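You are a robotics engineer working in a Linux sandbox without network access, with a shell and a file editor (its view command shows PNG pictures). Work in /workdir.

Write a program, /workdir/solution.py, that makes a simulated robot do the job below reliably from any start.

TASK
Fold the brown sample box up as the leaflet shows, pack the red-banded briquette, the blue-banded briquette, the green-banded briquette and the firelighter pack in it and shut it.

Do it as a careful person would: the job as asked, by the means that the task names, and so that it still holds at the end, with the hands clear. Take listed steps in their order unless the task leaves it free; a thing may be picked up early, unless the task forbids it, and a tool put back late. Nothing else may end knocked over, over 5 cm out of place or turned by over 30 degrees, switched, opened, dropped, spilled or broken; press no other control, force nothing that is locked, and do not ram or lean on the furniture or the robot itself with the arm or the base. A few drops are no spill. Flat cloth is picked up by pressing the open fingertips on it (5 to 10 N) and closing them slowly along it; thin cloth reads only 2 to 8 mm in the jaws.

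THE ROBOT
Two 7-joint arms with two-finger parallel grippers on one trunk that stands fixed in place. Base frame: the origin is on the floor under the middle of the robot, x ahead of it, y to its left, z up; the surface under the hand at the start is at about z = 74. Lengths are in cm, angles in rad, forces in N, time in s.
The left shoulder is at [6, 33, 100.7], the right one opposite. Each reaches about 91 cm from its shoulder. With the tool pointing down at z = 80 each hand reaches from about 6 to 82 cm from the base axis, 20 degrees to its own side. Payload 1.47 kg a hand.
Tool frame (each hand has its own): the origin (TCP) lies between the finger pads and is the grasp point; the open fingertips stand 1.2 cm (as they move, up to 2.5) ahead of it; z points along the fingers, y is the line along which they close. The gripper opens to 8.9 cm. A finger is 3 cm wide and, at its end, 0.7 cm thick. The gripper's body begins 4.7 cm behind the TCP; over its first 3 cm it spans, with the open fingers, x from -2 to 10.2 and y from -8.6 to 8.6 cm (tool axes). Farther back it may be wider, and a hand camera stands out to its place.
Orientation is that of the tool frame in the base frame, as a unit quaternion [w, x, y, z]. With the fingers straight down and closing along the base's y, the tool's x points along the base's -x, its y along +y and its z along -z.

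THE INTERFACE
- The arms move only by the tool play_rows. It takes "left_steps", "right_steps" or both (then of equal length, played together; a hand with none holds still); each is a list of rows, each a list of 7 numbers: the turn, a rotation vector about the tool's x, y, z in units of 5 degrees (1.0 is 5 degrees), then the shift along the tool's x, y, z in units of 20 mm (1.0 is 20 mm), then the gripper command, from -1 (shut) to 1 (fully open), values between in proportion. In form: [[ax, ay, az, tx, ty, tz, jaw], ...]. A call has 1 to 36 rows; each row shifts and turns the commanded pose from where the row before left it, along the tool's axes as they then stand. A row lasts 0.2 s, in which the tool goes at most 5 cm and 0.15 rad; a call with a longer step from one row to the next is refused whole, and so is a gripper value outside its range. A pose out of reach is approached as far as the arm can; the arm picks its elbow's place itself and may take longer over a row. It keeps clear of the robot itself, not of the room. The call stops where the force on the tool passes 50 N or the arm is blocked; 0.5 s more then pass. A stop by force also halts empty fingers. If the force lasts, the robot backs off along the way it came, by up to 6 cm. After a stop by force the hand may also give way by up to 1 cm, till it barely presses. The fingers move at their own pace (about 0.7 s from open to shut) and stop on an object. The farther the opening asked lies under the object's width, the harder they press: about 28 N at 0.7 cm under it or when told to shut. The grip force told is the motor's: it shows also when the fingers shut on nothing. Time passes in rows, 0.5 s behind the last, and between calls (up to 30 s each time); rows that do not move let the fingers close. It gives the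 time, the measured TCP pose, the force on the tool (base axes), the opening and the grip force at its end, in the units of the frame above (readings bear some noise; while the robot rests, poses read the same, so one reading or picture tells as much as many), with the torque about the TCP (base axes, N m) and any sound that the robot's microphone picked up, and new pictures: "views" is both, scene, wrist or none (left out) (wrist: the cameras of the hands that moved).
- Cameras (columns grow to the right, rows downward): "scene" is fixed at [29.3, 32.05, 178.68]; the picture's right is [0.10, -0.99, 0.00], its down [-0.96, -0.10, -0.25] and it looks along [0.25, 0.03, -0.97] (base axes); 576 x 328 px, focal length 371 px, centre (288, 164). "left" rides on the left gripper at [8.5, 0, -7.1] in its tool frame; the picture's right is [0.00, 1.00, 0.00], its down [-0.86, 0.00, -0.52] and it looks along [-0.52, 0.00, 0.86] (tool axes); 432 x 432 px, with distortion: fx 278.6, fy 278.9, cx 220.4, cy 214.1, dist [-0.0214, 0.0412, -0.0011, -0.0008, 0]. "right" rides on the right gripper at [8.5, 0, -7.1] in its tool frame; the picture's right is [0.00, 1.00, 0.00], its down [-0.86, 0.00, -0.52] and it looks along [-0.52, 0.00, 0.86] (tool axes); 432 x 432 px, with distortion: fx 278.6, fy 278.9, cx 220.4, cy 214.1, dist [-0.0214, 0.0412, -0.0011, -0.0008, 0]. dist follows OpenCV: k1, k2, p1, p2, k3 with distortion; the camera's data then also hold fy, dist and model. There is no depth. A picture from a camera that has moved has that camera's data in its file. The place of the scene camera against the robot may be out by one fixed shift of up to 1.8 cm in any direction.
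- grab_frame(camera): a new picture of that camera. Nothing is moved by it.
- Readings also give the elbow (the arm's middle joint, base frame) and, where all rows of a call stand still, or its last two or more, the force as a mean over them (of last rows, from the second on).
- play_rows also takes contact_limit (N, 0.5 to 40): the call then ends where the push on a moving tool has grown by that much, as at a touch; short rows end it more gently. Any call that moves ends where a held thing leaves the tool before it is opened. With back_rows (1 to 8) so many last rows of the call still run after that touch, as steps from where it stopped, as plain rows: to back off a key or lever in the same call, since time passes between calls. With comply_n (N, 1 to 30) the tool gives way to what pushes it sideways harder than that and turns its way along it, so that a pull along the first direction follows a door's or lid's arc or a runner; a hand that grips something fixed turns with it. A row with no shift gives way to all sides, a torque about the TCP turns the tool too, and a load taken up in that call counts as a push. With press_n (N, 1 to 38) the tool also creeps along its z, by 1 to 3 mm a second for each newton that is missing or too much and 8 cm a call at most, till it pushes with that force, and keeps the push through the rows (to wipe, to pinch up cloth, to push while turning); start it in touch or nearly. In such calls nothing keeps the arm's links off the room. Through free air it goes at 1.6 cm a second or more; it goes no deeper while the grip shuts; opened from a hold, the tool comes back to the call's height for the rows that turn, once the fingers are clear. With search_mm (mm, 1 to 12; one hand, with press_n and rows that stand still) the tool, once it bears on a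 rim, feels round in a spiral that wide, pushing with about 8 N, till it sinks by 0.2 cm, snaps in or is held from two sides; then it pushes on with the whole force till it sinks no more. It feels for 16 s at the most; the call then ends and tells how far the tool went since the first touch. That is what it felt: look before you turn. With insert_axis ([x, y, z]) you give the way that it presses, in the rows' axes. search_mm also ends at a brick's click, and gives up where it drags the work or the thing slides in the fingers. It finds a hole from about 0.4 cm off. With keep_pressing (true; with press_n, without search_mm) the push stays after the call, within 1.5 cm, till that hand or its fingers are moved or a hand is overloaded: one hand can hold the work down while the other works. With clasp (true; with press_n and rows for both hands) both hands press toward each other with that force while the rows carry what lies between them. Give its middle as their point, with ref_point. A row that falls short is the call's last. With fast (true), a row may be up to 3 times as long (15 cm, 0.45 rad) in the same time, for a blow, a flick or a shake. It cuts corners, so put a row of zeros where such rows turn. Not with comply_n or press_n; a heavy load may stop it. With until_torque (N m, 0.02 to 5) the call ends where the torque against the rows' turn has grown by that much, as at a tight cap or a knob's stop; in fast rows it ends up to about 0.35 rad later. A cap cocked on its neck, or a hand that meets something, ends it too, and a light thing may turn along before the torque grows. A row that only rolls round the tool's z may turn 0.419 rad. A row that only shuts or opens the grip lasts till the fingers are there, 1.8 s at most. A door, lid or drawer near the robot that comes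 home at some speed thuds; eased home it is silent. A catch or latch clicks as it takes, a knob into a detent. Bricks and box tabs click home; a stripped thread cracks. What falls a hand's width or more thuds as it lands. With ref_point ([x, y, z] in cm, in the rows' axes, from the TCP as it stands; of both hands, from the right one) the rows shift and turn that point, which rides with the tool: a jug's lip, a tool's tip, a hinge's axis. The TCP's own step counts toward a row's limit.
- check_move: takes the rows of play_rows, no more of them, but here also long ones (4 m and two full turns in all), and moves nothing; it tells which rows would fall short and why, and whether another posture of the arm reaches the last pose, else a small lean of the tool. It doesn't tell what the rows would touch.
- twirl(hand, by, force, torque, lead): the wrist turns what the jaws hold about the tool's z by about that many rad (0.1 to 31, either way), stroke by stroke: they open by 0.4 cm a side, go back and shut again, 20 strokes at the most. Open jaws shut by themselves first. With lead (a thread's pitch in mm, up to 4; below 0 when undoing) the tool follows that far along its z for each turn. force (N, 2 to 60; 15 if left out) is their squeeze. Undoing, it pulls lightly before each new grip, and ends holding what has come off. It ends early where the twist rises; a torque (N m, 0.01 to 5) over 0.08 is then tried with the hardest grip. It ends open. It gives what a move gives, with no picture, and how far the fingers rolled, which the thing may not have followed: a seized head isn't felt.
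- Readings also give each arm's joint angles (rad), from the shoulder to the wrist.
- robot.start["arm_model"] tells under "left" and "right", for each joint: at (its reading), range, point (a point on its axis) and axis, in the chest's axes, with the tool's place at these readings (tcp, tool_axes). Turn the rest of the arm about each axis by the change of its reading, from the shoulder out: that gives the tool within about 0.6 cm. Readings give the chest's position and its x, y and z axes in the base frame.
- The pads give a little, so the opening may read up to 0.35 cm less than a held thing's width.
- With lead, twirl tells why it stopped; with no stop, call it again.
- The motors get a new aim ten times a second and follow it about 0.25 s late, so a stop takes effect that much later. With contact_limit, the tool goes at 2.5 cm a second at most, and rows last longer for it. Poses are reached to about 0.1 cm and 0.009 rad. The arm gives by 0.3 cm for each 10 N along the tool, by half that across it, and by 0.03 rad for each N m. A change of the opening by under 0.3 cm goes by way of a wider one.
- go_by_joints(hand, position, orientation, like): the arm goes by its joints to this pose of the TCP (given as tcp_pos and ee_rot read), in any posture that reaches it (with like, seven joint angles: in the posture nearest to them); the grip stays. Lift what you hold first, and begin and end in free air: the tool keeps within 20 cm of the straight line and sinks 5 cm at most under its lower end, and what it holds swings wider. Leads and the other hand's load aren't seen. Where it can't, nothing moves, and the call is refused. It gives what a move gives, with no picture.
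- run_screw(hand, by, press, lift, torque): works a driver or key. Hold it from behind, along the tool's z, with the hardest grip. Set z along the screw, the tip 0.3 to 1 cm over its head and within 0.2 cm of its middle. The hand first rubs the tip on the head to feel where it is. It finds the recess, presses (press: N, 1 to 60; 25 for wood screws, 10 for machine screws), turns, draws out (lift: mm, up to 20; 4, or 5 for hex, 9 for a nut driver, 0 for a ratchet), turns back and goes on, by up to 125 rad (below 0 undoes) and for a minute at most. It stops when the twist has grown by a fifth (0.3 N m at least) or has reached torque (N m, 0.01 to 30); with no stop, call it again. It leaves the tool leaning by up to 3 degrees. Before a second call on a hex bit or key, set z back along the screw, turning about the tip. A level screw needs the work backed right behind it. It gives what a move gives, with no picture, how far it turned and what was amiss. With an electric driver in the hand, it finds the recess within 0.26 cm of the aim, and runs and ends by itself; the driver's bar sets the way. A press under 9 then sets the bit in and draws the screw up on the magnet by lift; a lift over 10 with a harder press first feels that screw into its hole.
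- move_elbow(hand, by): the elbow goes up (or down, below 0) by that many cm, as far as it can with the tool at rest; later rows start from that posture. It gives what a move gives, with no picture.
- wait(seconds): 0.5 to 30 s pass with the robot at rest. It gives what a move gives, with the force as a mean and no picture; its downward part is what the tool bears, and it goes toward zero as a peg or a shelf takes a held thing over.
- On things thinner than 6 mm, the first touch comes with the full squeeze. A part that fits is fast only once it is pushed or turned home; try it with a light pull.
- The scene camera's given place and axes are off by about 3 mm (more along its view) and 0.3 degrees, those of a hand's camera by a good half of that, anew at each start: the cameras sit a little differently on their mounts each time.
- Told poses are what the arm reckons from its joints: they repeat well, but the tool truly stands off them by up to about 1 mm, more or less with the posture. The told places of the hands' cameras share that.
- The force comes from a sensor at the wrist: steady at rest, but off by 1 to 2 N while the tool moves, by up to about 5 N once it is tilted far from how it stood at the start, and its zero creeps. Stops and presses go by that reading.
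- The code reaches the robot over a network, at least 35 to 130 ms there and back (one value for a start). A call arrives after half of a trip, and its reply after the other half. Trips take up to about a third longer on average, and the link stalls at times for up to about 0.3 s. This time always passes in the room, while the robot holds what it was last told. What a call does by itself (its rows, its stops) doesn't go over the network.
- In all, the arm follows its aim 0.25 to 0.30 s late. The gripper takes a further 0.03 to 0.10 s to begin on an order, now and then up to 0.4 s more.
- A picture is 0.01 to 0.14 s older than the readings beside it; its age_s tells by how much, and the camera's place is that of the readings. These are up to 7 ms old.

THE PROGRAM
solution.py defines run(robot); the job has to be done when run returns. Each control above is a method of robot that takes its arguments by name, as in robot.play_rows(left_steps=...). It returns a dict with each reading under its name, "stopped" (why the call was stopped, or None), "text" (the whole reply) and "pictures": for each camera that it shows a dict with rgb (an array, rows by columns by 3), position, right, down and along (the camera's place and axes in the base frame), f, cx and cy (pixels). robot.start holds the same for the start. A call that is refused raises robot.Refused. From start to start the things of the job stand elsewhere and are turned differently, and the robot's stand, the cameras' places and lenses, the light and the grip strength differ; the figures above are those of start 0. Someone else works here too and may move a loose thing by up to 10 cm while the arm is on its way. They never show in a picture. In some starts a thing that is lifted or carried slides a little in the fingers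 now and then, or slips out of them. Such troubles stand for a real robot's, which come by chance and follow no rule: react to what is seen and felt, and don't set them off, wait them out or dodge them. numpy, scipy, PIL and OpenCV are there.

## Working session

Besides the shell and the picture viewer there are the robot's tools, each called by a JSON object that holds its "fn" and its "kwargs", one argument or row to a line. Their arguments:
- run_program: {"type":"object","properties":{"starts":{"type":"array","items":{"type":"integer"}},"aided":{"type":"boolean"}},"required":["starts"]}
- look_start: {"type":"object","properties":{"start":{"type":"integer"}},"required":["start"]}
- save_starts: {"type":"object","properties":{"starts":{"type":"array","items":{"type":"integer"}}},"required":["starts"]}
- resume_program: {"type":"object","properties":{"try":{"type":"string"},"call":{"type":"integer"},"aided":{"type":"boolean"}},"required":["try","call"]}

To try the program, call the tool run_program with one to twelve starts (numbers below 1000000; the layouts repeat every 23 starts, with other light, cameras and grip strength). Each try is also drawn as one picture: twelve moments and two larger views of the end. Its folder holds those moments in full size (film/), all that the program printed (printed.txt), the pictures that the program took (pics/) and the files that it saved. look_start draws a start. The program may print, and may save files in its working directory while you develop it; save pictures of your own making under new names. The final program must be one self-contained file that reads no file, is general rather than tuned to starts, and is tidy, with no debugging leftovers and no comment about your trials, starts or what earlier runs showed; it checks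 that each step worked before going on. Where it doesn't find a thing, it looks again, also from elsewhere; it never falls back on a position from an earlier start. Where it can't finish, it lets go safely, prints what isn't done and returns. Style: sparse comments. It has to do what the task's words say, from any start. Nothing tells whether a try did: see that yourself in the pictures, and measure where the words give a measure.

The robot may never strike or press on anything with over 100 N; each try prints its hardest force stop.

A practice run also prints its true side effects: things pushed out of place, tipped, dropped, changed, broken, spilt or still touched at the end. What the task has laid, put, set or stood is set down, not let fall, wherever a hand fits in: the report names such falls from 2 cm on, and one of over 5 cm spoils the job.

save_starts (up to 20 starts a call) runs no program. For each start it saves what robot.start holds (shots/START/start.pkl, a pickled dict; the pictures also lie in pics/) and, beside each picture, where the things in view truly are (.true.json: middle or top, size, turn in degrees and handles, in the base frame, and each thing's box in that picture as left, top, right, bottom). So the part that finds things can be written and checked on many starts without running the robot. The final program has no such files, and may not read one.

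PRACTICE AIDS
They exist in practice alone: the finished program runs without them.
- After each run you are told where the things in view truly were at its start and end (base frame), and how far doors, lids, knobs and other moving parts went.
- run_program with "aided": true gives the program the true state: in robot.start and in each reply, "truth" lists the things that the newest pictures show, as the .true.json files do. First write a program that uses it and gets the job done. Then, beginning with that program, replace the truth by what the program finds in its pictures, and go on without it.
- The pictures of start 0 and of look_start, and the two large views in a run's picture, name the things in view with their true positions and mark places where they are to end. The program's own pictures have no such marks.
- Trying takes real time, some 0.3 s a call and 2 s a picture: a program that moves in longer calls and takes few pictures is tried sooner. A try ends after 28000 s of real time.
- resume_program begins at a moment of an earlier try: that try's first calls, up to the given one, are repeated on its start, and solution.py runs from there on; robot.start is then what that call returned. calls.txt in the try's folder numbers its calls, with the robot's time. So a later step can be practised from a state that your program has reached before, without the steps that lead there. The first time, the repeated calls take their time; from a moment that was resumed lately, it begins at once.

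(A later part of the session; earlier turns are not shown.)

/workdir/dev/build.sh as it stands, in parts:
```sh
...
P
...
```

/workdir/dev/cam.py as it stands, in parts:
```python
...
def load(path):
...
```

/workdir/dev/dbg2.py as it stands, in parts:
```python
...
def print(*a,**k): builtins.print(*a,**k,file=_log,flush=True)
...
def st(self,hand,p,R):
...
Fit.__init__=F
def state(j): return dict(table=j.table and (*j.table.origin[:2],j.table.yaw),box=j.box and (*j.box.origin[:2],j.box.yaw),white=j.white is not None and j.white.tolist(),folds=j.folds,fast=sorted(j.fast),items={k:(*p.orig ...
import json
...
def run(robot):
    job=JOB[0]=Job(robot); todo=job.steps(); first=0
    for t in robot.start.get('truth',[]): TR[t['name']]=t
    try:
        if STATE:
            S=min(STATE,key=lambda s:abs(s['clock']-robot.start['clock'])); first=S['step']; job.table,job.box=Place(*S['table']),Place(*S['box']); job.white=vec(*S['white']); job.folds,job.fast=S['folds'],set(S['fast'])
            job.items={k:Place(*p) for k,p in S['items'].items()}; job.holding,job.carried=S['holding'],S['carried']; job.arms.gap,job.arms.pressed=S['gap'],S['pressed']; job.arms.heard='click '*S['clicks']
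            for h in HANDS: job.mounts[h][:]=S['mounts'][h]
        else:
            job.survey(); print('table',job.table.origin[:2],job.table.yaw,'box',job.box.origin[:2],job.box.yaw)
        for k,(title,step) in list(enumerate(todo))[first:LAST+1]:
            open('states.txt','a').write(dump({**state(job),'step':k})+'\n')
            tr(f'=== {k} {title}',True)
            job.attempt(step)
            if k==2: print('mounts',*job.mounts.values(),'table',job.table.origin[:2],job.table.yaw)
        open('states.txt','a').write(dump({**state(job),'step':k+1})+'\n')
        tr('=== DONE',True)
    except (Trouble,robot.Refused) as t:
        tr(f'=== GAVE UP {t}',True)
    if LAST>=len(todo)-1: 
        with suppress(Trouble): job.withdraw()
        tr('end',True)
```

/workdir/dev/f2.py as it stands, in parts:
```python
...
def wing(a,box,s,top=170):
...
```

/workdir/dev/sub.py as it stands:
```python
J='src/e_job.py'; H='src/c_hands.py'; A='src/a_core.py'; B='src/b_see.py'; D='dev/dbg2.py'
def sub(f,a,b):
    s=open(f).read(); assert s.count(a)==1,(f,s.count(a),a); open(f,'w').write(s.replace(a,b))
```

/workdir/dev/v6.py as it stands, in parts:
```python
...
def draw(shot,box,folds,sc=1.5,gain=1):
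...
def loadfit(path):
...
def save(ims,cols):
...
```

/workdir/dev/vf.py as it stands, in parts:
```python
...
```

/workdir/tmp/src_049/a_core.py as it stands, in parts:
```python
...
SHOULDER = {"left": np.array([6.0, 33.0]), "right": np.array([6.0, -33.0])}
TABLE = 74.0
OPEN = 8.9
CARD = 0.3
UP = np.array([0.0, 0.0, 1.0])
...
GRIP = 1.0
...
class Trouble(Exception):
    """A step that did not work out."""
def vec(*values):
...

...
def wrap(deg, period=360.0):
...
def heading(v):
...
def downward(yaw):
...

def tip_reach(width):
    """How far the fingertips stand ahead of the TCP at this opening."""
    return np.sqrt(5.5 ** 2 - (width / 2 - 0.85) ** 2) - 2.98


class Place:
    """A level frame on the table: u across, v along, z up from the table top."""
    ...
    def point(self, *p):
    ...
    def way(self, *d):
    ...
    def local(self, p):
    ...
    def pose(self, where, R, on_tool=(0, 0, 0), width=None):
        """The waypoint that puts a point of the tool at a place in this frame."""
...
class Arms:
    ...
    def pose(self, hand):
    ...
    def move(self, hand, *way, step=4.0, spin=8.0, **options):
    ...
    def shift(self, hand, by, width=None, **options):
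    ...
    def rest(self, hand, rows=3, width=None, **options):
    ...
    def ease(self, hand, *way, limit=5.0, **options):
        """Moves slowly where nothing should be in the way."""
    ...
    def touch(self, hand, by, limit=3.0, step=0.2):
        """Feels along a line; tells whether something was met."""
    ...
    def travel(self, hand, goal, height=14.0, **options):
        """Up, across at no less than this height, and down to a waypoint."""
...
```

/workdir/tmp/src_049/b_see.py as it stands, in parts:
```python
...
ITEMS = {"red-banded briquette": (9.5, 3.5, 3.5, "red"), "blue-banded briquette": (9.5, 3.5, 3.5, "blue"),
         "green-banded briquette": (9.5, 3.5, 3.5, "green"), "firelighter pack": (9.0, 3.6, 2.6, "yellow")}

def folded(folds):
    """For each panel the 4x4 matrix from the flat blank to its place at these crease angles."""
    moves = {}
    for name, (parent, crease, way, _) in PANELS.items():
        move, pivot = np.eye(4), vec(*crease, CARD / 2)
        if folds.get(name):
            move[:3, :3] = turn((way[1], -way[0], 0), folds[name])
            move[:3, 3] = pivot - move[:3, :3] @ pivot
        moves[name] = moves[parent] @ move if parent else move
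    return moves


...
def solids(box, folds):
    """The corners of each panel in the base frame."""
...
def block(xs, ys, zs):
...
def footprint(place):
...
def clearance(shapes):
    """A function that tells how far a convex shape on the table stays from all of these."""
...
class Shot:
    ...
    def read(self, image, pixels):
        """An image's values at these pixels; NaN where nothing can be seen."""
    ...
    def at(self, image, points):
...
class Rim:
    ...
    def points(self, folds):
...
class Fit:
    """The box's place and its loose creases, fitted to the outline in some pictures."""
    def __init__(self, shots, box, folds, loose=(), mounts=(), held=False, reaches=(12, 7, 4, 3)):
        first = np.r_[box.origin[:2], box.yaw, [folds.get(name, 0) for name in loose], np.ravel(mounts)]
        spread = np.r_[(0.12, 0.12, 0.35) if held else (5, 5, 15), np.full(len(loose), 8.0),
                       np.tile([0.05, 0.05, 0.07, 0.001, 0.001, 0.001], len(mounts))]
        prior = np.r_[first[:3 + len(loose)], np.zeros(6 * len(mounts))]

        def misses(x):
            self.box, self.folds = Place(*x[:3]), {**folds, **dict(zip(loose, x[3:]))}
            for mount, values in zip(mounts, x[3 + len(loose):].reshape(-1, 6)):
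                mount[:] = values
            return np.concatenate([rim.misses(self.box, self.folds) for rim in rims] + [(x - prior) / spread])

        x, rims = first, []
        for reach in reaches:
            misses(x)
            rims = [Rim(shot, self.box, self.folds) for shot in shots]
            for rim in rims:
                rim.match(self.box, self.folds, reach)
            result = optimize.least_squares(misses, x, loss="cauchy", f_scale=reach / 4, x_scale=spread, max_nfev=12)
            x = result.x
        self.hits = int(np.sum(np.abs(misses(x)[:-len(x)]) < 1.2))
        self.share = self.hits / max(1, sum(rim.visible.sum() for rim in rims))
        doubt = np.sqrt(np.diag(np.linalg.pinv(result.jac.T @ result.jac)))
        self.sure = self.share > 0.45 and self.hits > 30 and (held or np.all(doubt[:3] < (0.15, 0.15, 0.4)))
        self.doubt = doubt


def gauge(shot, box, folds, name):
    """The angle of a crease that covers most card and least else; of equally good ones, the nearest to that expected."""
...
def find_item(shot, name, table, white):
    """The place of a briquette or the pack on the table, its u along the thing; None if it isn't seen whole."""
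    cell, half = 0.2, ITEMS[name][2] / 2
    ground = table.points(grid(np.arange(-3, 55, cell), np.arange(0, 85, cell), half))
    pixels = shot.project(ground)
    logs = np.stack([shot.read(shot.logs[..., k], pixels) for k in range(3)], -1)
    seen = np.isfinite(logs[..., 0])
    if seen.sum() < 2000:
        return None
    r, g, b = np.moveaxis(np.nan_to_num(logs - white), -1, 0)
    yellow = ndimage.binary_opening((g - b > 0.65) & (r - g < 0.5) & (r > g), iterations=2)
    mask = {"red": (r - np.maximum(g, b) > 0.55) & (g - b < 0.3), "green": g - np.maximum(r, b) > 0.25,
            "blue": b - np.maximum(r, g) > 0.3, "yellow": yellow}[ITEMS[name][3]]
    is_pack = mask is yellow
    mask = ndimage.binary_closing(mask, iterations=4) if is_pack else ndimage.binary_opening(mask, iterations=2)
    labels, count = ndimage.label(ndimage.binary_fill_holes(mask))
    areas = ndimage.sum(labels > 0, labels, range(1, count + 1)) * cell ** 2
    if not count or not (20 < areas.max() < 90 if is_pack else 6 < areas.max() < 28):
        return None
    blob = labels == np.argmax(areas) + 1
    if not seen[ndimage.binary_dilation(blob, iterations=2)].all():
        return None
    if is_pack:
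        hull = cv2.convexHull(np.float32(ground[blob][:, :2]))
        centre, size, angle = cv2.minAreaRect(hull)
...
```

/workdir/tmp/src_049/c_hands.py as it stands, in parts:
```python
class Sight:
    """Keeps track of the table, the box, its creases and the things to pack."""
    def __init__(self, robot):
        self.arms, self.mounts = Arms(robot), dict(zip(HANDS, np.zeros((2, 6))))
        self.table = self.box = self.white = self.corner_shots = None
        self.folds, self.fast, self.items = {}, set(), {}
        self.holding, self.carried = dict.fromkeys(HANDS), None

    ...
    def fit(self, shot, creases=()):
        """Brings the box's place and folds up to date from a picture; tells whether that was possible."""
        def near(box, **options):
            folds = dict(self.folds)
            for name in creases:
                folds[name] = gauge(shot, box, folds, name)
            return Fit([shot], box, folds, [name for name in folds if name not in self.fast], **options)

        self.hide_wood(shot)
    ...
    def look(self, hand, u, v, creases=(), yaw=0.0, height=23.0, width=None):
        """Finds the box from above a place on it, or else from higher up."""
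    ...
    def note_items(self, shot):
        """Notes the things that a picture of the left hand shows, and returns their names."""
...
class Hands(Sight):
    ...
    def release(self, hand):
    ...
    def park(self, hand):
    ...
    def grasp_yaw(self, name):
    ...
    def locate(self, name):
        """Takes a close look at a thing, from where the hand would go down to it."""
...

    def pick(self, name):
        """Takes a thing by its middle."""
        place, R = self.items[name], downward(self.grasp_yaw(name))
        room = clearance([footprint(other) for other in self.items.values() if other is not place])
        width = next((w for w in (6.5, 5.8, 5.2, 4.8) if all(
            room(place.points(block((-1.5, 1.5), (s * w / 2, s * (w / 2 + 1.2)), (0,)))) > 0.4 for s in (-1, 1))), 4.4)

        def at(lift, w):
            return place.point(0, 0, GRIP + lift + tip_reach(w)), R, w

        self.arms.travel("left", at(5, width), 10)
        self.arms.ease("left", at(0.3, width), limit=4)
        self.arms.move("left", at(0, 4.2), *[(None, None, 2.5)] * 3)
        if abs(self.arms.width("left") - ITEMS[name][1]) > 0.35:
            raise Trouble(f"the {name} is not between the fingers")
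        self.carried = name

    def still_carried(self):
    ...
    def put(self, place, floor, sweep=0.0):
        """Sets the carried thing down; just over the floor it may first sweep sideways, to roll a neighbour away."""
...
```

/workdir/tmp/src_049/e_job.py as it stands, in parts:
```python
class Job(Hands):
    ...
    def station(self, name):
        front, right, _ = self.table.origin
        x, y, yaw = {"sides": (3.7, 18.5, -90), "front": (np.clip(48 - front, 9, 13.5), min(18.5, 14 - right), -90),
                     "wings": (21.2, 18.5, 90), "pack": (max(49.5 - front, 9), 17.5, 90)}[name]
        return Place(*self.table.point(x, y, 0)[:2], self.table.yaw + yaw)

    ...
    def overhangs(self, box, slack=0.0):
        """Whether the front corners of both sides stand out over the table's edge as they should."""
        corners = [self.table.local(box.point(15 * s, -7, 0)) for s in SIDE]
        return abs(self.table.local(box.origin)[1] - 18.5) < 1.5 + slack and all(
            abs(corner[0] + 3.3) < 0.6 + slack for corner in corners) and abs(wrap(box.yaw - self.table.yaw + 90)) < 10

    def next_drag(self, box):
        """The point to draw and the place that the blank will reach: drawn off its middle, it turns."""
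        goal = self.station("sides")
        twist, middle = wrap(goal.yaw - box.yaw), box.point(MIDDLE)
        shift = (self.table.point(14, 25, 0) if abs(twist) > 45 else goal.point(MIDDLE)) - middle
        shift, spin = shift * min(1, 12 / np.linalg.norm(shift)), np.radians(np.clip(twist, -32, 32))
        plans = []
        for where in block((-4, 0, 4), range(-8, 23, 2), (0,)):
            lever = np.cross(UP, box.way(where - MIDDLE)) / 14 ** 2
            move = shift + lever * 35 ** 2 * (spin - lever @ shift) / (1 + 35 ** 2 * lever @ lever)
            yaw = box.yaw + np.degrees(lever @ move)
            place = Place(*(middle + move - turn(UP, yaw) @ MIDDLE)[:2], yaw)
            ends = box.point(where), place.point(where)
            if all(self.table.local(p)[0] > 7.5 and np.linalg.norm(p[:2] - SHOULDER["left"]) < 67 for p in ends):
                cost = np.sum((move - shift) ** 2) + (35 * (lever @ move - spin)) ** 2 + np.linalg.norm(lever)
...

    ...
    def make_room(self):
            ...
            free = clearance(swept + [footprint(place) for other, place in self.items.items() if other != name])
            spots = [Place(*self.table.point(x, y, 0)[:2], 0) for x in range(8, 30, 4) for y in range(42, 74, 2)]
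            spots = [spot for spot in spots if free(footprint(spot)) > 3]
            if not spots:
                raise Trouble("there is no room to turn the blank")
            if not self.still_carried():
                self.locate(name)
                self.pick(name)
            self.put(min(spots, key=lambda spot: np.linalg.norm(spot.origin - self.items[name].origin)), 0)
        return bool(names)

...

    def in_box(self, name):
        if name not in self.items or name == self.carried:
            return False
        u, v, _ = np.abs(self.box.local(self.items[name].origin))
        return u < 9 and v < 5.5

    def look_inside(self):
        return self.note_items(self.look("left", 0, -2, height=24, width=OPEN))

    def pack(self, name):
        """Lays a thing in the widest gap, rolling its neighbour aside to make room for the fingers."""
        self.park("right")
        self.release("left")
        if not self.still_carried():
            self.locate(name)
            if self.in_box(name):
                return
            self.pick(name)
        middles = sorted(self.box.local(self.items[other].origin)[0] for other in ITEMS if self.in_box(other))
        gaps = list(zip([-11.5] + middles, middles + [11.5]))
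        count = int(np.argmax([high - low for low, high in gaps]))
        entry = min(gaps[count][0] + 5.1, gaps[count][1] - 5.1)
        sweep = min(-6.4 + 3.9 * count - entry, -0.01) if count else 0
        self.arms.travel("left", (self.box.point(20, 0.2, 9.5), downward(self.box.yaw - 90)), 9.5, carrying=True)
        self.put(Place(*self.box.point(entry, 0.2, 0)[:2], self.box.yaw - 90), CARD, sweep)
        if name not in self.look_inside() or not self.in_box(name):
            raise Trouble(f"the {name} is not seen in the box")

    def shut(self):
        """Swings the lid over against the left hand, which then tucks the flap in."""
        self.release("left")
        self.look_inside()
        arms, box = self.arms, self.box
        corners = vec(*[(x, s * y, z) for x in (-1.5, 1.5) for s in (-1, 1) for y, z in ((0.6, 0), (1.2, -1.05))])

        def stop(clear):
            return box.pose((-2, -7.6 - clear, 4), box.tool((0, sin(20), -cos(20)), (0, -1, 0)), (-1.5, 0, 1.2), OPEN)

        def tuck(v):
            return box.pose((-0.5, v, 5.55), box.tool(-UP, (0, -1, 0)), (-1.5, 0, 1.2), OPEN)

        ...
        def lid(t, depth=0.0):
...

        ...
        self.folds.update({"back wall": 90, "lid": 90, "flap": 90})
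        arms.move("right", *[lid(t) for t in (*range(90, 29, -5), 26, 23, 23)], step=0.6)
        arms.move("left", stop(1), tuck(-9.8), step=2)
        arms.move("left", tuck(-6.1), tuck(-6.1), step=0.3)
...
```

```bash
cd /workdir && grep -E 'fit#' runs/050_start24/log.txt | tail -12 | cut -c1-170; grep -E 'fit#' runs/050_start172/log.txt | tail -2 | cut -c1-170;  grep -E 'fit#' runs/050_start198/log.txt | tail -2 | cut -c1-170; cat > dev/vg.py <<'P'
exec(open('/workdir/dev/v6.py').read())
SH={'flap':'lid flap','left wing':'left lid wing','right wing':'right lid wing'}
bad=0;n=0
for p in sorted(glob.glob('/workdir/runs/0[4-9]*/fit*.pkl')):
    d=pickle.load(open(p,'rb'))
    if not d['creases'] or (len(sys.argv)>1 and not any(a in p for a in sys.argv[1:])): continue
    s,d=loadfit(p); st=d['before']; box=Place(*st['box']); folds=dict(st['folds']); o=[]
    for c in d['creases']:
        folds[c]=gauge(s,box,folds,c); t=d['truth'].get('brown sample box '+SH.get(c,c))
        if t:
            n+=1
            if abs(t['now']-folds[c])>9: bad+=1; o.append(f"{c} {folds[c]:.0f}/{t['now']:.0f}")
    if o: print(p[14:],*o,sep=' | ')
print(bad,n)
P
python3 dev/vg.py
```

```text
907s   fit#42 OK [15.8 14. ] 89.4 err [0.09 0.19 0.4 ] 151 0.81 BW=34/32 FLAP=69/60 
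911s   fit#43 OK [15.8 13.9] 89.3 err [0.   0.19 0.34] 174 0.93 BW=31/32 FLAP=59/60 
960s   fit#44 OK [16.5 14.2] 90.1 err [-0.11 -0.13  0.1 ] 162 0.95 BW=49/49 FLAP=90/73 LID=39/40 
973s   fit#45 OK [16.3 14.2] 90.1 err [-0.04  0.03  0.06] 146 0.96 BW=45/49 FLAP=90/73 LID=44/40 
976s   fit#46 OK [16.3 14.2] 90.1 err [-0.03  0.09  0.13] 177 0.99 BW=46/49 FLAP=115/73 LID=43/40 
1028s   fit#47 OK [16.4 14.2] 90.4 err [-0.09 -0.09  0.38] 170 0.86 BW=88/88 FLAP=90/87 LID=55/92 
1038s   fit#48 OK [16.2 14.3] 90.2 err [0.   0.08 0.24] 138 0.99 BW=87/88 FLAP=100/87 LID=86/92 
1042s   fit#49 OK [16.1 14.3] 90.3 err [0.01 0.13 0.32] 169 0.93 BW=89/88 FLAP=100/87 LID=85/92 
1094s   fit#50 OK [16.3 14.2] 90.1 err [-0.09 -0.1   0.11] 169 0.89 BW=88/88 FLAP=90/85 LID=55/94 
1103s   fit#51 OK [16.1 14.3] 90.0 err [0.04 0.06 0.01] 143 0.99 BW=88/88 FLAP=100/85 LID=85/94 
1106s   fit#52 OK [16.1 14.3] 90.1 err [0.04 0.11 0.08] 173 0.97 BW=89/88 FLAP=100/85 LID=85/94 
1159s   fit#53 OK [15.9 14.2] 89.9 err [-0.16 -0.07 -0.15] 173 0.91 BW=88/88 FLAP=90/85 LID=58/95 
826s   fit#41 OK [10.4 17.4] 89.5 err [-0.07  0.06  0.54] 184 0.92 BW=32/33 FLAP=73/73 
874s   fit#42 OK [10.3 17.6] 90.6 err [-0.04  0.19  0.65] 210 0.99 BW=88/87 FLAP=90/88 LID=92/92 
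894s   fit#46 OK [10.8 16.7] 89.4 err [-0.08  0.16  0.4 ] 185 0.92 BW=32/32 FLAP=60/60 
942s   fit#47 OK [10.8 16.8] 90.1 err [-0.07  0.07  0.08] 192 0.94 BW=88/87 FLAP=90/88 LID=91/91 
045_start0/fit10.pkl | left front ear 40/-40 | left back ear 30/80
045_start0/fit13.pkl | left back ear 75/85
045_start0/fit22.pkl | right back ear 65/79 | left back ear 70/85
045_start0/fit9.pkl | left back ear 0/80
045_start12/fit19.pkl | right back ear 70/80 | left back ear 70/80
046_start0/fit6.pkl | flap 70/59
048_start0/fit10.pkl | flap 45/59
048_start0/fit11.pkl | right wing 100/91 | flap 20/59
048_start0/fit8.pkl | back wall 5/32 | right wing 65/91 | left wing 65/91 | flap 110/59
050_start24/fit44.pkl | lid 10/40
050_start24/fit45.pkl | flap 90/73
050_start24/fit48.pkl | flap 100/87 | lid 75/92
050_start24/fit51.pkl | flap 100/85 | lid 75/94
22 170
```

```bash
cd /workdir && python3 - <<'P'
exec(open('/workdir/dev/v6.py').read())
ims=[]
for p in ('050_start24/fit44','050_start24/fit47','050_start172/fit42','050_start24/fit48','050_start198/fit47','050_start24/fit46'):
    s,d=loadfit(f'runs/{p}.pkl'); ims.append(np.clip(np.asarray(s.data['rgb'])*1.1,0,255).astype(np.uint8))
save(ims,3)
P
```

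```text
(no output)
```

View /workdir/tmp/m.png

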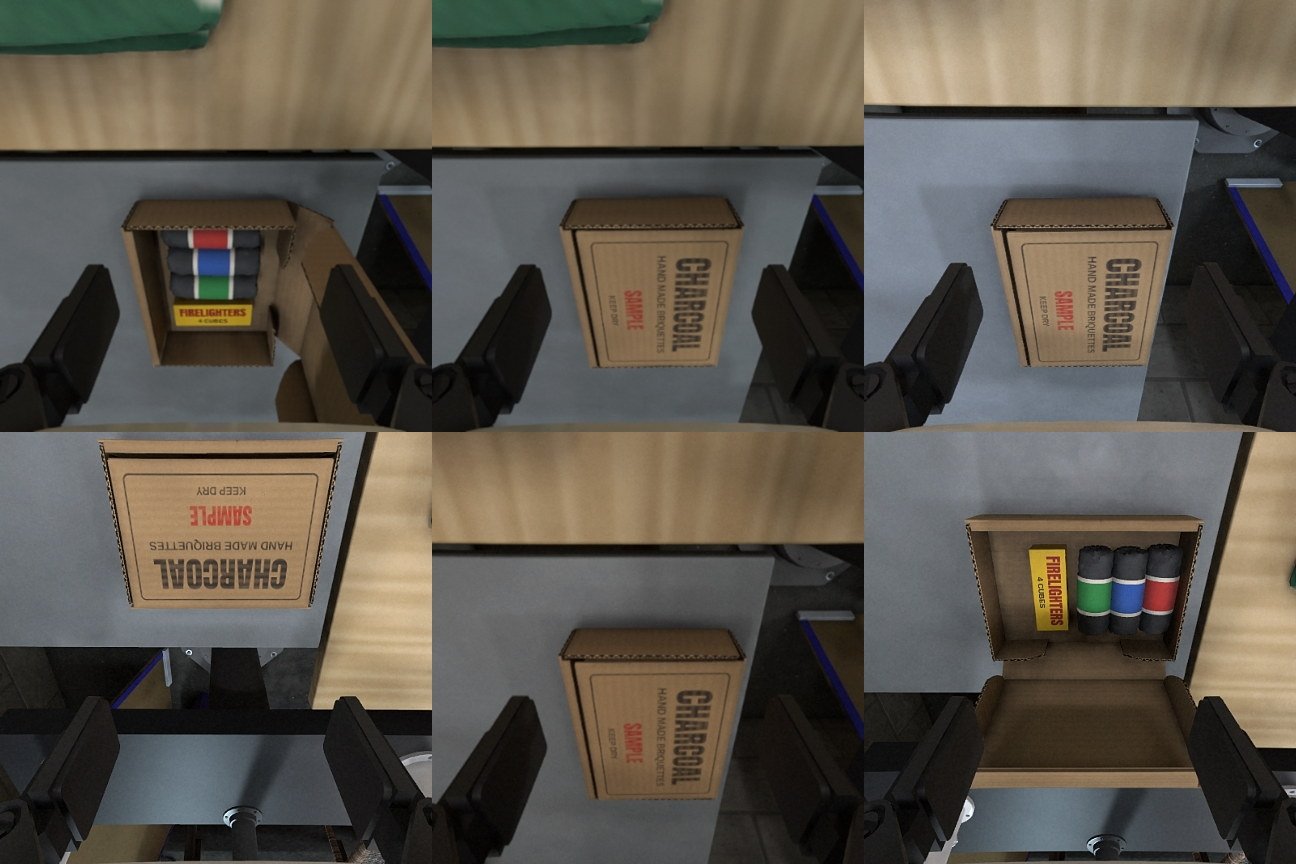

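```bash
cd /workdir && python3 - <<'P'
exec(open('/workdir/dev/v6.py').read())
ims=[]
for p in ('050_start24/fit47','050_start24/fit50','050_start172/fit42'):
    s,d=loadfit(f'runs/{p}.pkl'); st=d['before']; j=Sight.__new__(Sight); j.table=Place(*st['table']); j.box=Place(*st['box']); j.folds=st['folds']; j.fast=set(st['fast']); j.holding=st['holding']
    print(st['box'],d['truth']['brown sample box']['centre'],d['creases'],gauge(s,j.box,j.folds,'lid'))
    _i=Fit.__init__
    def init(self,*a,**k): _i(self,*a,**k); print('  ',a[2]['lid'],self.hits,round(self.share,2),self.sure,self.doubt,self.box.origin[:2],{k:round(v) for k,v in self.folds.items() if k not in j.fast})
    Fit.__init__=init; ok=j.fit(s,d['creases']); Fit.__init__=_i
    ims.append(draw(s,j.box,j.folds,1,1.2))
save(ims,3)
P
```

```text
[50.00682204847259, 5.166756427374008, 90.12956653631214] [50.0, 5.2, 74.1] ['lid'] 90.0
   90.0 170 0.86 True [ 0.02   0.021  0.109  0.327  8.    19.323] [50.086  5.109] {'back wall': 88, 'flap': 90, 'lid': 55}
[49.87072553268528, 5.2097389869063555, 90.31975538579186] [49.9, 5.2, 74.1] ['lid'] 90.0
   90.0 169 0.89 True [ 0.019  0.02   0.11   0.319  8.    19.571] [49.999  5.109] {'back wall': 88, 'flap': 90, 'lid': 55}
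[49.042201116110704, 13.52752635533051, 89.53866213357908] [49.1, 13.7, 74.1] ['lid'] 90.0
   90.0 210 0.99 True [0.02  0.02  0.12  0.331 8.    0.382] [48.905 13.656] {'back wall': 88, 'flap': 90, 'lid': 92}
```

View /workdir/tmp/m.png

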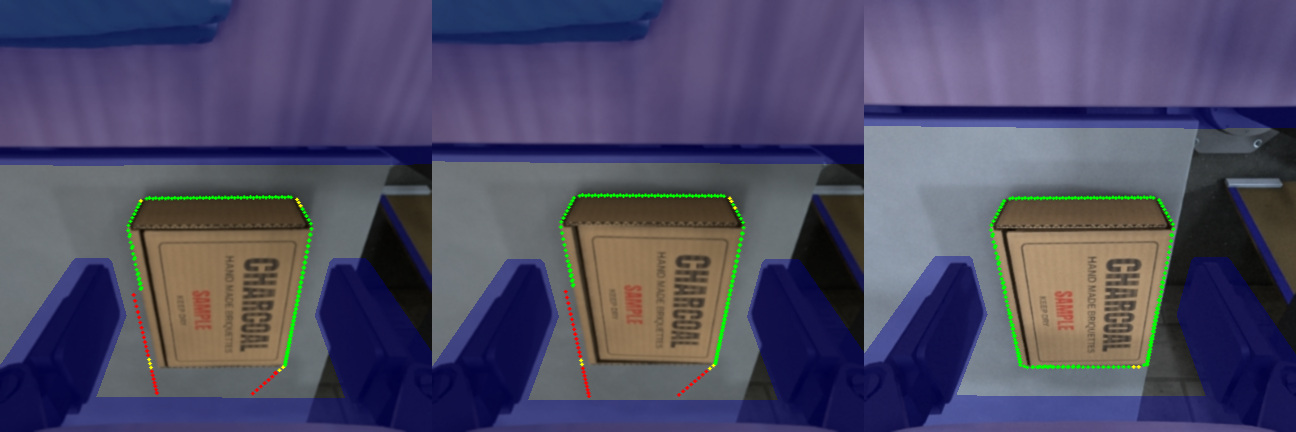

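```bash
cd /workdir && cat > dev/vall.py <<'P'
exec(open('/workdir/dev/v6.py').read())
from multiprocessing import Pool
SH={'flap':'lid flap','left wing':'left lid wing','right wing':'right lid wing'}
def one(p):
    s,d=loadfit(p); st=d['before']; j=Sight.__new__(Sight); j.table=Place(*st['table']); j.box=Place(*st['box']); j.folds=st['folds']; j.fast=set(st['fast']); j.holding=st['holding']
    ok=j.fit(s,d['creases']); b=d['truth'].get('brown sample box')
    if not b: return p,ok,None,{}
    e=np.r_[Place(*b['centre'][:2],b['yaw']).local(j.box.origin)[:2],wrap(j.box.yaw-b['yaw'])]
    return p,ok,e,{k:(round(v),round(t['now'])) for k,v in j.folds.items() if k not in j.fast and (t:=d['truth'].get('brown sample box '+SH.get(k,k)))}
F=[p for p in sorted(glob.glob('/workdir/runs/*/fit*.pkl')) if any(a in p for a in sys.argv[1:])]
with Pool(8) as P: R=P.map(one,F)
E=np.array([r[2] for r in R if r[1] and r[2] is not None]); print(len(R),'unsure',sum(not r[1] for r in R),'rms',np.sqrt((E**2).mean(0)),'max',np.abs(E).max(0))
D=[abs(a-b) for r in R if r[1] for a,b in r[3].values()]; print('fold err mean',np.mean(D).round(2),'n>10',sum(d>10 for d in D),len(D))
for p,ok,e,f in R:
    bad={k:v for k,v in f.items() if abs(v[0]-v[1])>12}
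    if not ok or (e is not None and np.abs(e[:2]).max()>.45) or bad: print(p[14:],ok,e,bad)
P
nproc; time python3 dev/vall.py 050_ | cut -c1-170
python3 - <<'P'
exec(open('dev/sub.py').read())
sub(B,'''            x = result.x
        self.hits''','''            doubt = np.sqrt(np.diag(np.linalg.pinv(result.jac.T @ result.jac)))
            x = np.where(doubt > 6, first, result.x)
        self.hits''')
sub(B,'''        doubt = np.sqrt(np.diag(np.linalg.pinv(result.jac.T @ result.jac)))
        self.sure''','''        self.sure''')
sub(B,'''        self.doubt = doubt
''','')
P
python3 dev/vall.py 050_ | cut -c1-170
```

```text
2
168 unsure 0 rms [0.105 0.163 0.413] max [0.345 0.436 1.315]
fold err mean 4.43 n>10 35 366
050_start198/fit17.pkl True [ 0.07  -0.227  0.203] {'left back ear': (36, 78)}
050_start198/fit18.pkl True [-0.015 -0.125  0.188] {'left back ear': (63, 78)}
050_start198/fit19.pkl True [ 0.131 -0.124  0.336] {'left back ear': (63, 78)}
050_start198/fit20.pkl True [ 0.345 -0.206  0.177] {'left back ear': (63, 78)}
050_start198/fit21.pkl True [ 0.311 -0.219  0.331] {'left back ear': (63, 78)}
050_start198/fit22.pkl True [ 0.093 -0.183  0.313] {'right back ear': (53, 80), 'left back ear': (63, 78)}
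050_start198/fit23.pkl True [ 0.107 -0.274  0.408] {'right back ear': (51, 80), 'left back ear': (63, 78)}
050_start198/fit24.pkl True [ 0.044 -0.072  0.039] {'right back ear': (51, 80), 'left back ear': (63, 78)}
050_start198/fit25.pkl True [ 0.038 -0.143  0.175] {'right back ear': (51, 80), 'left back ear': (63, 78)}
050_start198/fit26.pkl True [-0.005 -0.177  0.311] {'left back ear': (63, 78)}
050_start198/fit27.pkl True [ 0.023 -0.2    0.304] {'left back ear': (63, 78)}
050_start198/fit28.pkl True [ 0.041 -0.061  0.236] {'left back ear': (63, 78)}
050_start24/fit35.pkl True [-0.027  0.054  0.425] {'flap': (73, 60)}
050_start24/fit44.pkl True [-0.113 -0.133  0.101] {'flap': (90, 73)}
050_start24/fit45.pkl True [-0.044  0.031  0.057] {'flap': (90, 73)}
050_start24/fit46.pkl True [-0.033  0.093  0.13 ] {'flap': (115, 73)}
050_start24/fit47.pkl True [-0.091 -0.086  0.382] {'lid': (55, 92)}
050_start24/fit48.pkl True [0.002 0.081 0.244] {'flap': (100, 87)}
050_start24/fit49.pkl True [0.01  0.129 0.32 ] {'flap': (100, 87)}
050_start24/fit50.pkl True [-0.091 -0.099  0.115] {'lid': (55, 94)}
050_start24/fit51.pkl True [0.042 0.058 0.009] {'flap': (100, 85)}
050_start24/fit52.pkl True [0.042 0.114 0.077] {'flap': (100, 85)}
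050_start24/fit53.pkl True [-0.164 -0.067 -0.149] {'lid': (58, 95)}
168 unsure 0 rms [0.105 0.163 0.414] max [0.348 0.436 1.296]
fold err mean 3.84 n>10 29 366
050_start198/fit18.pkl True [-0.013 -0.149  0.231] {'left back ear': (62, 78)}
050_start198/fit19.pkl True [ 0.132 -0.126  0.342] {'left back ear': (63, 78)}
050_start198/fit20.pkl True [ 0.348 -0.208  0.332] {'left back ear': (63, 78)}
050_start198/fit21.pkl True [ 0.31  -0.216  0.339] {'left back ear': (63, 78)}
050_start198/fit22.pkl True [ 0.093 -0.183  0.312] {'left back ear': (63, 78)}
050_start198/fit23.pkl True [ 0.107 -0.274  0.409] {'right back ear': (53, 80), 'left back ear': (63, 78)}
050_start198/fit24.pkl True [ 0.044 -0.072  0.039] {'right back ear': (51, 80), 'left back ear': (63, 78)}
050_start198/fit25.pkl True [ 0.038 -0.143  0.175] {'right back ear': (51, 80), 'left back ear': (63, 78)}
050_start198/fit26.pkl True [-0.005 -0.177  0.311] {'left back ear': (63, 78)}
050_start198/fit27.pkl True [ 0.023 -0.2    0.304] {'left back ear': (63, 78)}
050_start198/fit28.pkl True [ 0.041 -0.061  0.236] {'left back ear': (63, 78)}
050_start24/fit44.pkl True [-0.122 -0.138  0.009] {'flap': (90, 73)}
050_start24/fit45.pkl True [-0.044  0.031  0.057] {'flap': (90, 73)}
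050_start24/fit46.pkl True [-0.033  0.093  0.13 ] {'flap': (90, 73)}
050_start24/fit48.pkl True [0.002 0.081 0.244] {'flap': (100, 87)}
050_start24/fit49.pkl True [0.01  0.129 0.32 ] {'flap': (100, 87)}
050_start24/fit51.pkl True [0.042 0.058 0.009] {'flap': (100, 85)}
050_start24/fit52.pkl True [0.042 0.114 0.077] {'flap': (100, 85)}
real	0m14.725s
user	0m27.681s
sys	0m0.768s
```

```bash
cd /workdir && grep -E 'Trouble|SHORT|fit#(1[4-8]|2[23]) |=== [5-8] ' runs/050_start198/log.txt | cut -c1-170; grep -E 'Trouble|SHORT' runs/050_start172/log.txt | cut -c1-170; python3 dev/vf.py 050_start198 15 16 17 18 22 23 | cut -c1-200
```

```text
302s === 5 the left back ear box(43.1,14.7,-91) RS=87 LS=88 RFE=-39 LFE=-40 RBE=-39 LBE=-40 rF[ 3  0 15]
331s   fit#14 OK [ 9.2 17.9] -89.9 err [ 0.01 -0.27  0.15] 113 0.95 RS=87/90 RFE=-40/-39 RBE=-39/-39 LS=90/88 LFE=-40/-40 LBE=-41/-40 
349s   fit#15 OK [ 9.2 18. ] -89.8 err [ 0.01 -0.3   0.24] 86 0.86 RS=85/90 RFE=-41/-39 RBE=-39/-39 LS=89/81 LFE=-42/-40 LBE=75/78 
349s === 6 the left front ear box(48.2,14.0,-90) RS=90 LS=81 RFE=-39 LFE=-40 RBE=-39 LBE=78 rF[ 1 -2 12]
351s   fit#16 OK [ 9.2 18. ] -89.8 err [ 0.03 -0.27  0.23] 91 0.91 RS=83/90 RFE=-41/-39 RBE=-39/-39 LS=89/81 LFE=-42/-40 LBE=75/78 
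368s   fit#17 OK [ 9.3 17.9] -89.8 err [ 0.07 -0.23  0.2 ] 102 0.95 RS=82/90 RFE=-41/-39 RBE=-39/-39 LS=82/82 LFE=75/77 LBE=36/78 
368s === 7 the right back ear box(48.2,14.0,-90) RS=90 LS=82 RFE=-39 LFE=77 RBE=-39 LBE=78 rF[ 1  0 11]
378s   fit#18 OK [ 9.4 18. ] -89.8 err [-0.02 -0.12  0.19] 129 0.94 RS=89/87 RFE=-39/-39 RBE=-40/-39 LS=83/82 LFE=76/77 LBE=63/78 
412s === 8 the right front ear box(48.4,14.0,-90) RS=80 LS=90 RFE=-39 LFE=77 RBE=80 LBE=78 lF[ 0 -3 12]
432s   fit#22 OK [ 9.5 17.9] -89.7 err [ 0.09 -0.18  0.31] 76 0.76 RS=80/80 RFE=75/80 RBE=53/80 LS=101/90 LFE=69/77 LBE=63/78 
435s   fit#23 OK [ 9.5 17.9] -89.6 err [ 0.11 -0.27  0.41] 60 0.73 RS=81/80 RFE=75/80 RBE=51/80 LS=102/90 LFE=69/77 LBE=63/78 
15 True 86 0.86 err [ 0.011 -0.299  0.24 ] doubt None {'right side': 87, 'right front ear': -41, 'right back ear': -39, 'left side': 90, 'left front ear': -42, 'left back ear': 75}
16 True 91 0.91 err [ 0.033 -0.265  0.233] doubt None {'right side': 85, 'right front ear': -41, 'right back ear': -39, 'left side': 89, 'left front ear': -42, 'left back ear': 75}
17 True 101 0.94 err [ 0.062 -0.23   0.212] doubt None {'right side': 83, 'right front ear': -41, 'right back ear': -39, 'left side': 82, 'left front ear': 75, 'left back ear': 75}
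18 True 127 0.93 err [-0.013 -0.149  0.231] doubt None {'right side': 89, 'right front ear': -39, 'right back ear': -40, 'left side': 83, 'left front ear': 75, 'left back ear': 62}
22 True 76 0.76 err [ 0.093 -0.183  0.312] doubt None {'right side': 80, 'right front ear': 75, 'right back ear': 75, 'left side': 101, 'left front ear': 70, 'left back ear': 63}
23 True 60 0.73 err [ 0.107 -0.274  0.409] doubt None {'right side': 81, 'right front ear': 75, 'right back ear': 53, 'left side': 102, 'left front ear': 69, 'left back ear': 63}
```

View /workdir/tmp/m.png

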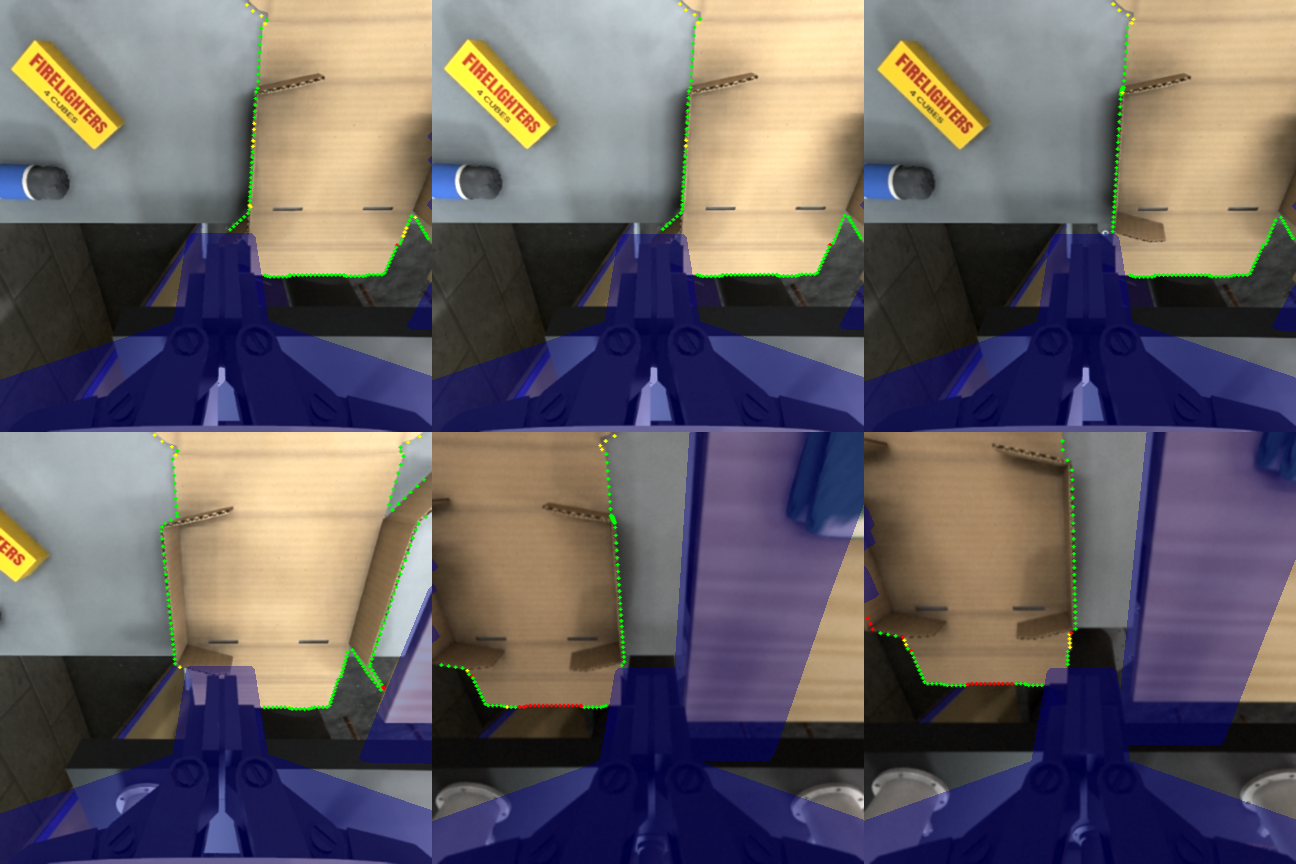

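```bash
cd /workdir && python3 - <<'P'
exec(open('dev/sub.py').read())
sub(H,'''            return Fit([shot], box, folds, [name for name in folds if name not in self.fast], **options)
''','''            unseen = {name for name in folds if "ear" in name and folds[name] > 20}
            return Fit([shot], box, folds, [name for name in folds if name not in self.fast | unseen], **options)
''')
# stations
sub(J,'"sides": (3.7, 18.5, -90)','"sides": (3.7, 19.5, -90)')
sub(J,'''        return abs(self.table.local(box.origin)[1] - 18.5) < 1.5 + slack and all(''','''        return 18.6 - 0.7 * slack < self.table.local(box.origin)[1] < 20.5 + slack and all(''')
sub(J,'self.table.point(14, 25, 0)','self.table.point(14, 23, 0)')
sub(J,'''            spots = [Place(*self.table.point(x, y, 0)[:2], 0) for x in range(8, 30, 4) for y in range(42, 74, 2)]
            spots = [spot for spot in spots if free(footprint(spot)) > 3]
            if not spots:
                raise Trouble("there is no room to turn the blank")
            if not self.still_carried():
                self.locate(name)
                self.pick(name)
            self.put(min(spots, key=lambda spot: np.linalg.norm(spot.origin - self.items[name].origin)), 0)
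''','''            spots = [Place(*self.table.point(x, y, 0)[:2], 0) for x in range(8, 31, 4) for y in range(42, 80, 3)]
            spots = {spot: min(free(footprint(spot)), 8) for spot in spots if within_reach(spot.origin)}
            if max(spots.values()) < 2.5:
                raise Trouble("there is no room to turn the blank")
            if not self.still_carried():
                self.locate(name)
                self.pick(name)
            self.put(min(spots, key=lambda spot: np.linalg.norm(spot.origin - self.items[name].origin) - 6 * spots[spot]), 0)
''')
sub(J,'''self.table.local(p)[0] > 7.5 and np.linalg.norm(p[:2] - SHOULDER["left"]) < 67 for p in ends''','''self.table.local(p)[0] > 7.5 and within_reach(p) for p in ends''')
sub(A,'''def tip_reach(width):''','''def within_reach(point):
    """Whether the left hand can work here with its fingers straight down."""
    return np.linalg.norm(point[:2] - SHOULDER["left"]) < 67


def tip_reach(width):''')
# find_item: table only
sub(B,'np.arange(-3, 55, cell), np.arange(0, 85, cell)','np.arange(-3, 55, cell), np.arange(-3, 88, cell)')
sub(B,'''    labels, count = ndimage.label(ndimage.binary_fill_holes(mask))
''','''    mask &= table.local(ground)[..., 0] > 0
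    labels, count = ndimage.label(ndimage.binary_fill_holes(mask))
''')
P
python3 - <<'P'
exec(open('/workdir/dev/v6.py').read())
# colours of bands versus the false blue
import re
for p,nm in (('050_start24/fit43','a'),('050_start172/fit41','b'),('050_start198/fit46','c')):
    s,d=loadfit(f'/workdir/runs/{p}.pkl'); st=d['before']; w=np.array(st['white'])
    for n in list(ITEMS)[:3]:
        c=vec(*d['truth'][n]['centre'])+1.7*UP; print(p,n[:4],np.array([s.at(s.logs[...,k],c[None])[0] for k in range(3)])-w,np.exp(w)-12)
print(np.log(np.array([11,7,25])+12)-np.array(pickle.load(open('/workdir/runs/050_start24/fit43.pkl','rb'))['before']['white']))
P
```

```text
050_start24/fit43 red- [ 0.322 -0.635 -0.704] [110.632 116.533 119.375]
050_start24/fit43 blue [-0.612 -0.28   0.231] [110.632 116.533 119.375]
050_start24/fit43 gree [-0.597  0.061 -0.438] [110.632 116.533 119.375]
050_start172/fit41 red- [ 0.524 -0.442 -0.516] [ 87.173  96.656 106.712]
050_start172/fit41 blue [-0.455 -0.112  0.389] [ 87.173  96.656 106.712]
050_start172/fit41 gree [-0.436  0.228 -0.277] [ 87.173  96.656 106.712]
050_start198/fit46 red- [ 0.517 -0.433 -0.479] [127.282 135.677 136.108]
050_start198/fit46 blue [-0.487 -0.133  0.394] [127.282 135.677 136.108]
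050_start198/fit46 gree [-0.461  0.202 -0.288] [127.282 135.677 136.108]
[-1.674 -1.912 -1.267]
```

```bash
cd /workdir && python3 - <<'P'
exec(open('dev/sub.py').read())
sub(B,'np.arange(-3, 55, cell), np.arange(-3, 88, cell)','np.arange(0, 55, cell), np.arange(0, 88, cell)')
sub(B,'''    mask &= table.local(ground)[..., 0] > 0
''','')
sub(B,'''    is_pack = mask is yellow
''','''    is_pack, mask = mask is yellow, mask & (np.max([r, g, b], 0) > -0.8)
''')
s=open(H).read(); a=s.index('    def pick(self, name):')
s=s[:a]+'''    def in_box(self, name):
        if name not in self.items or name == self.carried:
            return False
        u, v, _ = np.abs(self.box.local(self.items[name].origin))
        return u < 9.5 and v < 6

    def floor(self, name):
        return CARD if self.in_box(name) else 0.0

    def walls(self):
        return [shape for shape in solids(self.box, self.folds) if shape[:, 2].max() > TABLE + 2]

    def roll(self, name, yaw, by):
        """Rolls a thing toward this direction under the fingertips, which go twice as far."""
        place, room = Place(*self.items[name].origin[:2], yaw), clearance(self.walls())
        start = next((x for x in (-by / 2, -by / 4) if room(place.points(block((x - 1.5, x + 1.5), (-2, 2), (0,)))) > 0.3), 0)
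        bearing = heading(place.origin[:2] - SHOULDER["left"])
        R, top = downward(bearing + wrap(yaw - bearing, 180)), self.floor(name) + ITEMS[name][2]
        self.arms.travel("left", place.pose((start, 0, top + 3), R, (0, 0, tip_reach(3)), 3), 10)
        if not self.arms.touch("left", -3.7 * UP, 2, 0.4):
            raise Trouble(f"the {name} was not felt")
        self.arms.rest("left", 3, press_n=3.5, keep_pressing=True)
        self.arms.move("left", (self.arms.aim["left"][0] + place.way(2 * by, 0, 0), None), *[(None, None)] * 2,
                       step=0.3, press_n=3.5, keep_pressing=True)
        self.arms.shift("left", 0.6 * UP, step=0.2)
        self.arms.shift("left", 6 * UP)

    def gaps(self, name):
        """The free room on either side of a thing."""
        room = clearance(self.walls() + [footprint(place) for other, place in self.items.items() if other != name])
        return [room(self.items[name].points(block((-1.5, 1.5), (1.8 * s,), (0,)))) for s in (-1, 1)]

    def pick(self, name):
        """Takes a thing by its middle, first rolling it clear if the fingers have no room."""
        for _ in range(3):
            right, left = self.gaps(name)
            if min(right, left) > 1.7 or right + left < 3.6:
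                break
            self.roll(name, self.items[name].yaw + (90 if left > right else -90), 1.2)
            self.locate(name)
        place, R, floor = self.items[name], downward(self.grasp_yaw(name)), self.floor(name)
        width = np.clip(2 * min(self.gaps(name)) + 0.4, 4.2, 6.5)

        def at(lift, w):
            return place.point(0, 0, floor + GRIP + lift + tip_reach(w)), R, w

        self.arms.travel("left", at(5, width), 10)
        self.arms.ease("left", at(0.3, width), limit=4)
        self.arms.move("left", at(0, 4.2), *[(None, None, 2.5)] * 3)
        if abs(self.arms.width("left") - ITEMS[name][1]) > 0.35:
            raise Trouble(f"the {name} is not between the fingers")
        self.carried = name

    def still_carried(self):
        if self.carried and self.arms.width("left") < 3.0:
            self.carried = None
        return bool(self.carried)

    def put(self, place, floor):
        """Sets the carried thing down by feel."""
        def at(lift):
            return place.point(0, 0, floor + GRIP + lift + tip_reach(3.5)), downward(place.yaw)

        self.arms.travel("left", at(6), 9.5, carrying=True)
        if not self.still_carried():
            raise Trouble("the thing has slipped out")
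        self.arms.ease("left", at(1.2), limit=4, carrying=True)
        if not self.arms.touch("left", -2 * UP, 4, 0.3):
            raise Trouble("nothing was felt under the thing")
        self.arms.rest("left", 3, width=self.arms.width("left") + 0.7)
        self.items[self.carried], self.carried = Place(*self.arms.pose("left")[0][:2], place.yaw), None
        self.arms.shift("left", 7 * UP, step=1.5)
'''
open(H,'w').write(s)
s=open(J).read(); a=s.index('    def in_box(self, name):'); b=s.index('    def shut(self):')
s=s[:a]+'''    def look_inside(self):
        return self.note_items(self.look("left", 0, -2, height=24, width=OPEN))

    def line_up(self, names):
        """Rolls the briquettes into a close row that leaves room for the lid's wing."""
        for _ in range(8):
            off = {name: SLOTS[name] - self.box.local(self.items[name].origin)[0] for name in names if self.in_box(name)}
            due = [name for name in off if off[name] < -0.5] + [name for name in reversed(off) if off[name] > 0.8]
            if not due:
                return
            by = np.clip(off[due[0]], -1.4, 1.2)
            self.roll(due[0], self.box.yaw + (0 if by > 0 else 180), abs(by))
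            self.look_inside()

    def pack(self, name):
        """Lays a thing in the box with room for the fingers beside it. One that has dropped in is laid anew."""
        self.park("right")
        self.release("left")
        if not self.still_carried():
            self.locate(name)
        if not (self.in_box(name) and name in self.packed):
            if self.in_box(name):
                self.packed.add(name)
            if not self.carried:
                self.pick(name)
            row = [self.box.local(self.items[other].origin)[0] for other in ITEMS if self.in_box(other)]
            u = min(max(row, default=-11.5) + 5.1, 6.4)
            self.put(Place(*self.box.point(u, 0.2, 0)[:2], self.box.yaw - 90), CARD)
            self.packed.add(name)
        if name not in self.look_inside() or not self.in_box(name):
            raise Trouble(f"the {name} is not seen in the box")
        self.line_up([other for other in SLOTS if other in self.packed])

'''+s[b:]
open(J,'w').write(s)
sub(H,'self.folds, self.fast, self.items = {}, set(), {}','self.folds, self.fast, self.items, self.packed = {}, set(), {}, set()')
sub(B,'''

def folded(folds):''','''SLOTS = dict(zip(ITEMS, (-6.4, -2.7, 1.0)))


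def folded(folds):''')
sub(J,'''        arms.move("right", *[lid(t) for t in (*range(90, 29, -5), 26, 23, 23)], step=0.6)
''','''        arms.move("right", *[lid(t) for t in (*range(90, 29, -5), 26, 23, 23)], step=0.6)
''')
sub(D,"items={k:(*p.origin[:2],p.yaw)","packed=sorted(j.packed),items={k:(*p.origin[:2],p.yaw)")
sub(D,"job.holding,job.carried=S['holding'],S['carried'];","job.holding,job.carried=S['holding'],S['carried']; job.packed=set(S.get('packed',[]));")
P
grep -n 'travel("left", (self.box.point(20' tmp/src_049/e_job.py; sed -n '/^def folded/,+1p;/^ITEMS/,+4p' src/b_see.py
```

```text
354:        self.arms.travel("left", (self.box.point(20, 0.2, 9.5), downward(self.box.yaw - 90)), 9.5, carrying=True)
ITEMS = {"red-banded briquette": (9.5, 3.5, 3.5, "red"), "blue-banded briquette": (9.5, 3.5, 3.5, "blue"),
         "green-banded briquette": (9.5, 3.5, 3.5, "green"), "firelighter pack": (9.0, 3.6, 2.6, "yellow")}
SLOTS = dict(zip(ITEMS, (-6.4, -2.7, 1.0)))


def folded(folds):
    """For each panel the 4x4 matrix from the flat blank to its place at these crease angles."""
```

```bash
cd /workdir && python3 - <<'P'
exec(open('dev/sub.py').read())
sub(J,'''            self.put(Place(*self.box.point(u, 0.2, 0)[:2], self.box.yaw - 90), CARD)
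''','''            self.arms.travel("left", (self.box.point(20, 0.2, 9.5), downward(self.box.yaw - 90)), 9.5, carrying=True)
            self.put(Place(*self.box.point(u, 0.2, 0)[:2], self.box.yaw - 90), CARD)
''')
P
dev/build.sh 22 1 050_start24 18 050_start172 18
```

```text
runs/050_start24 722.6 ['383 722.6 s wait']
runs/050_start172 676.5 ['364 676.5 s wait']
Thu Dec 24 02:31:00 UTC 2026
```

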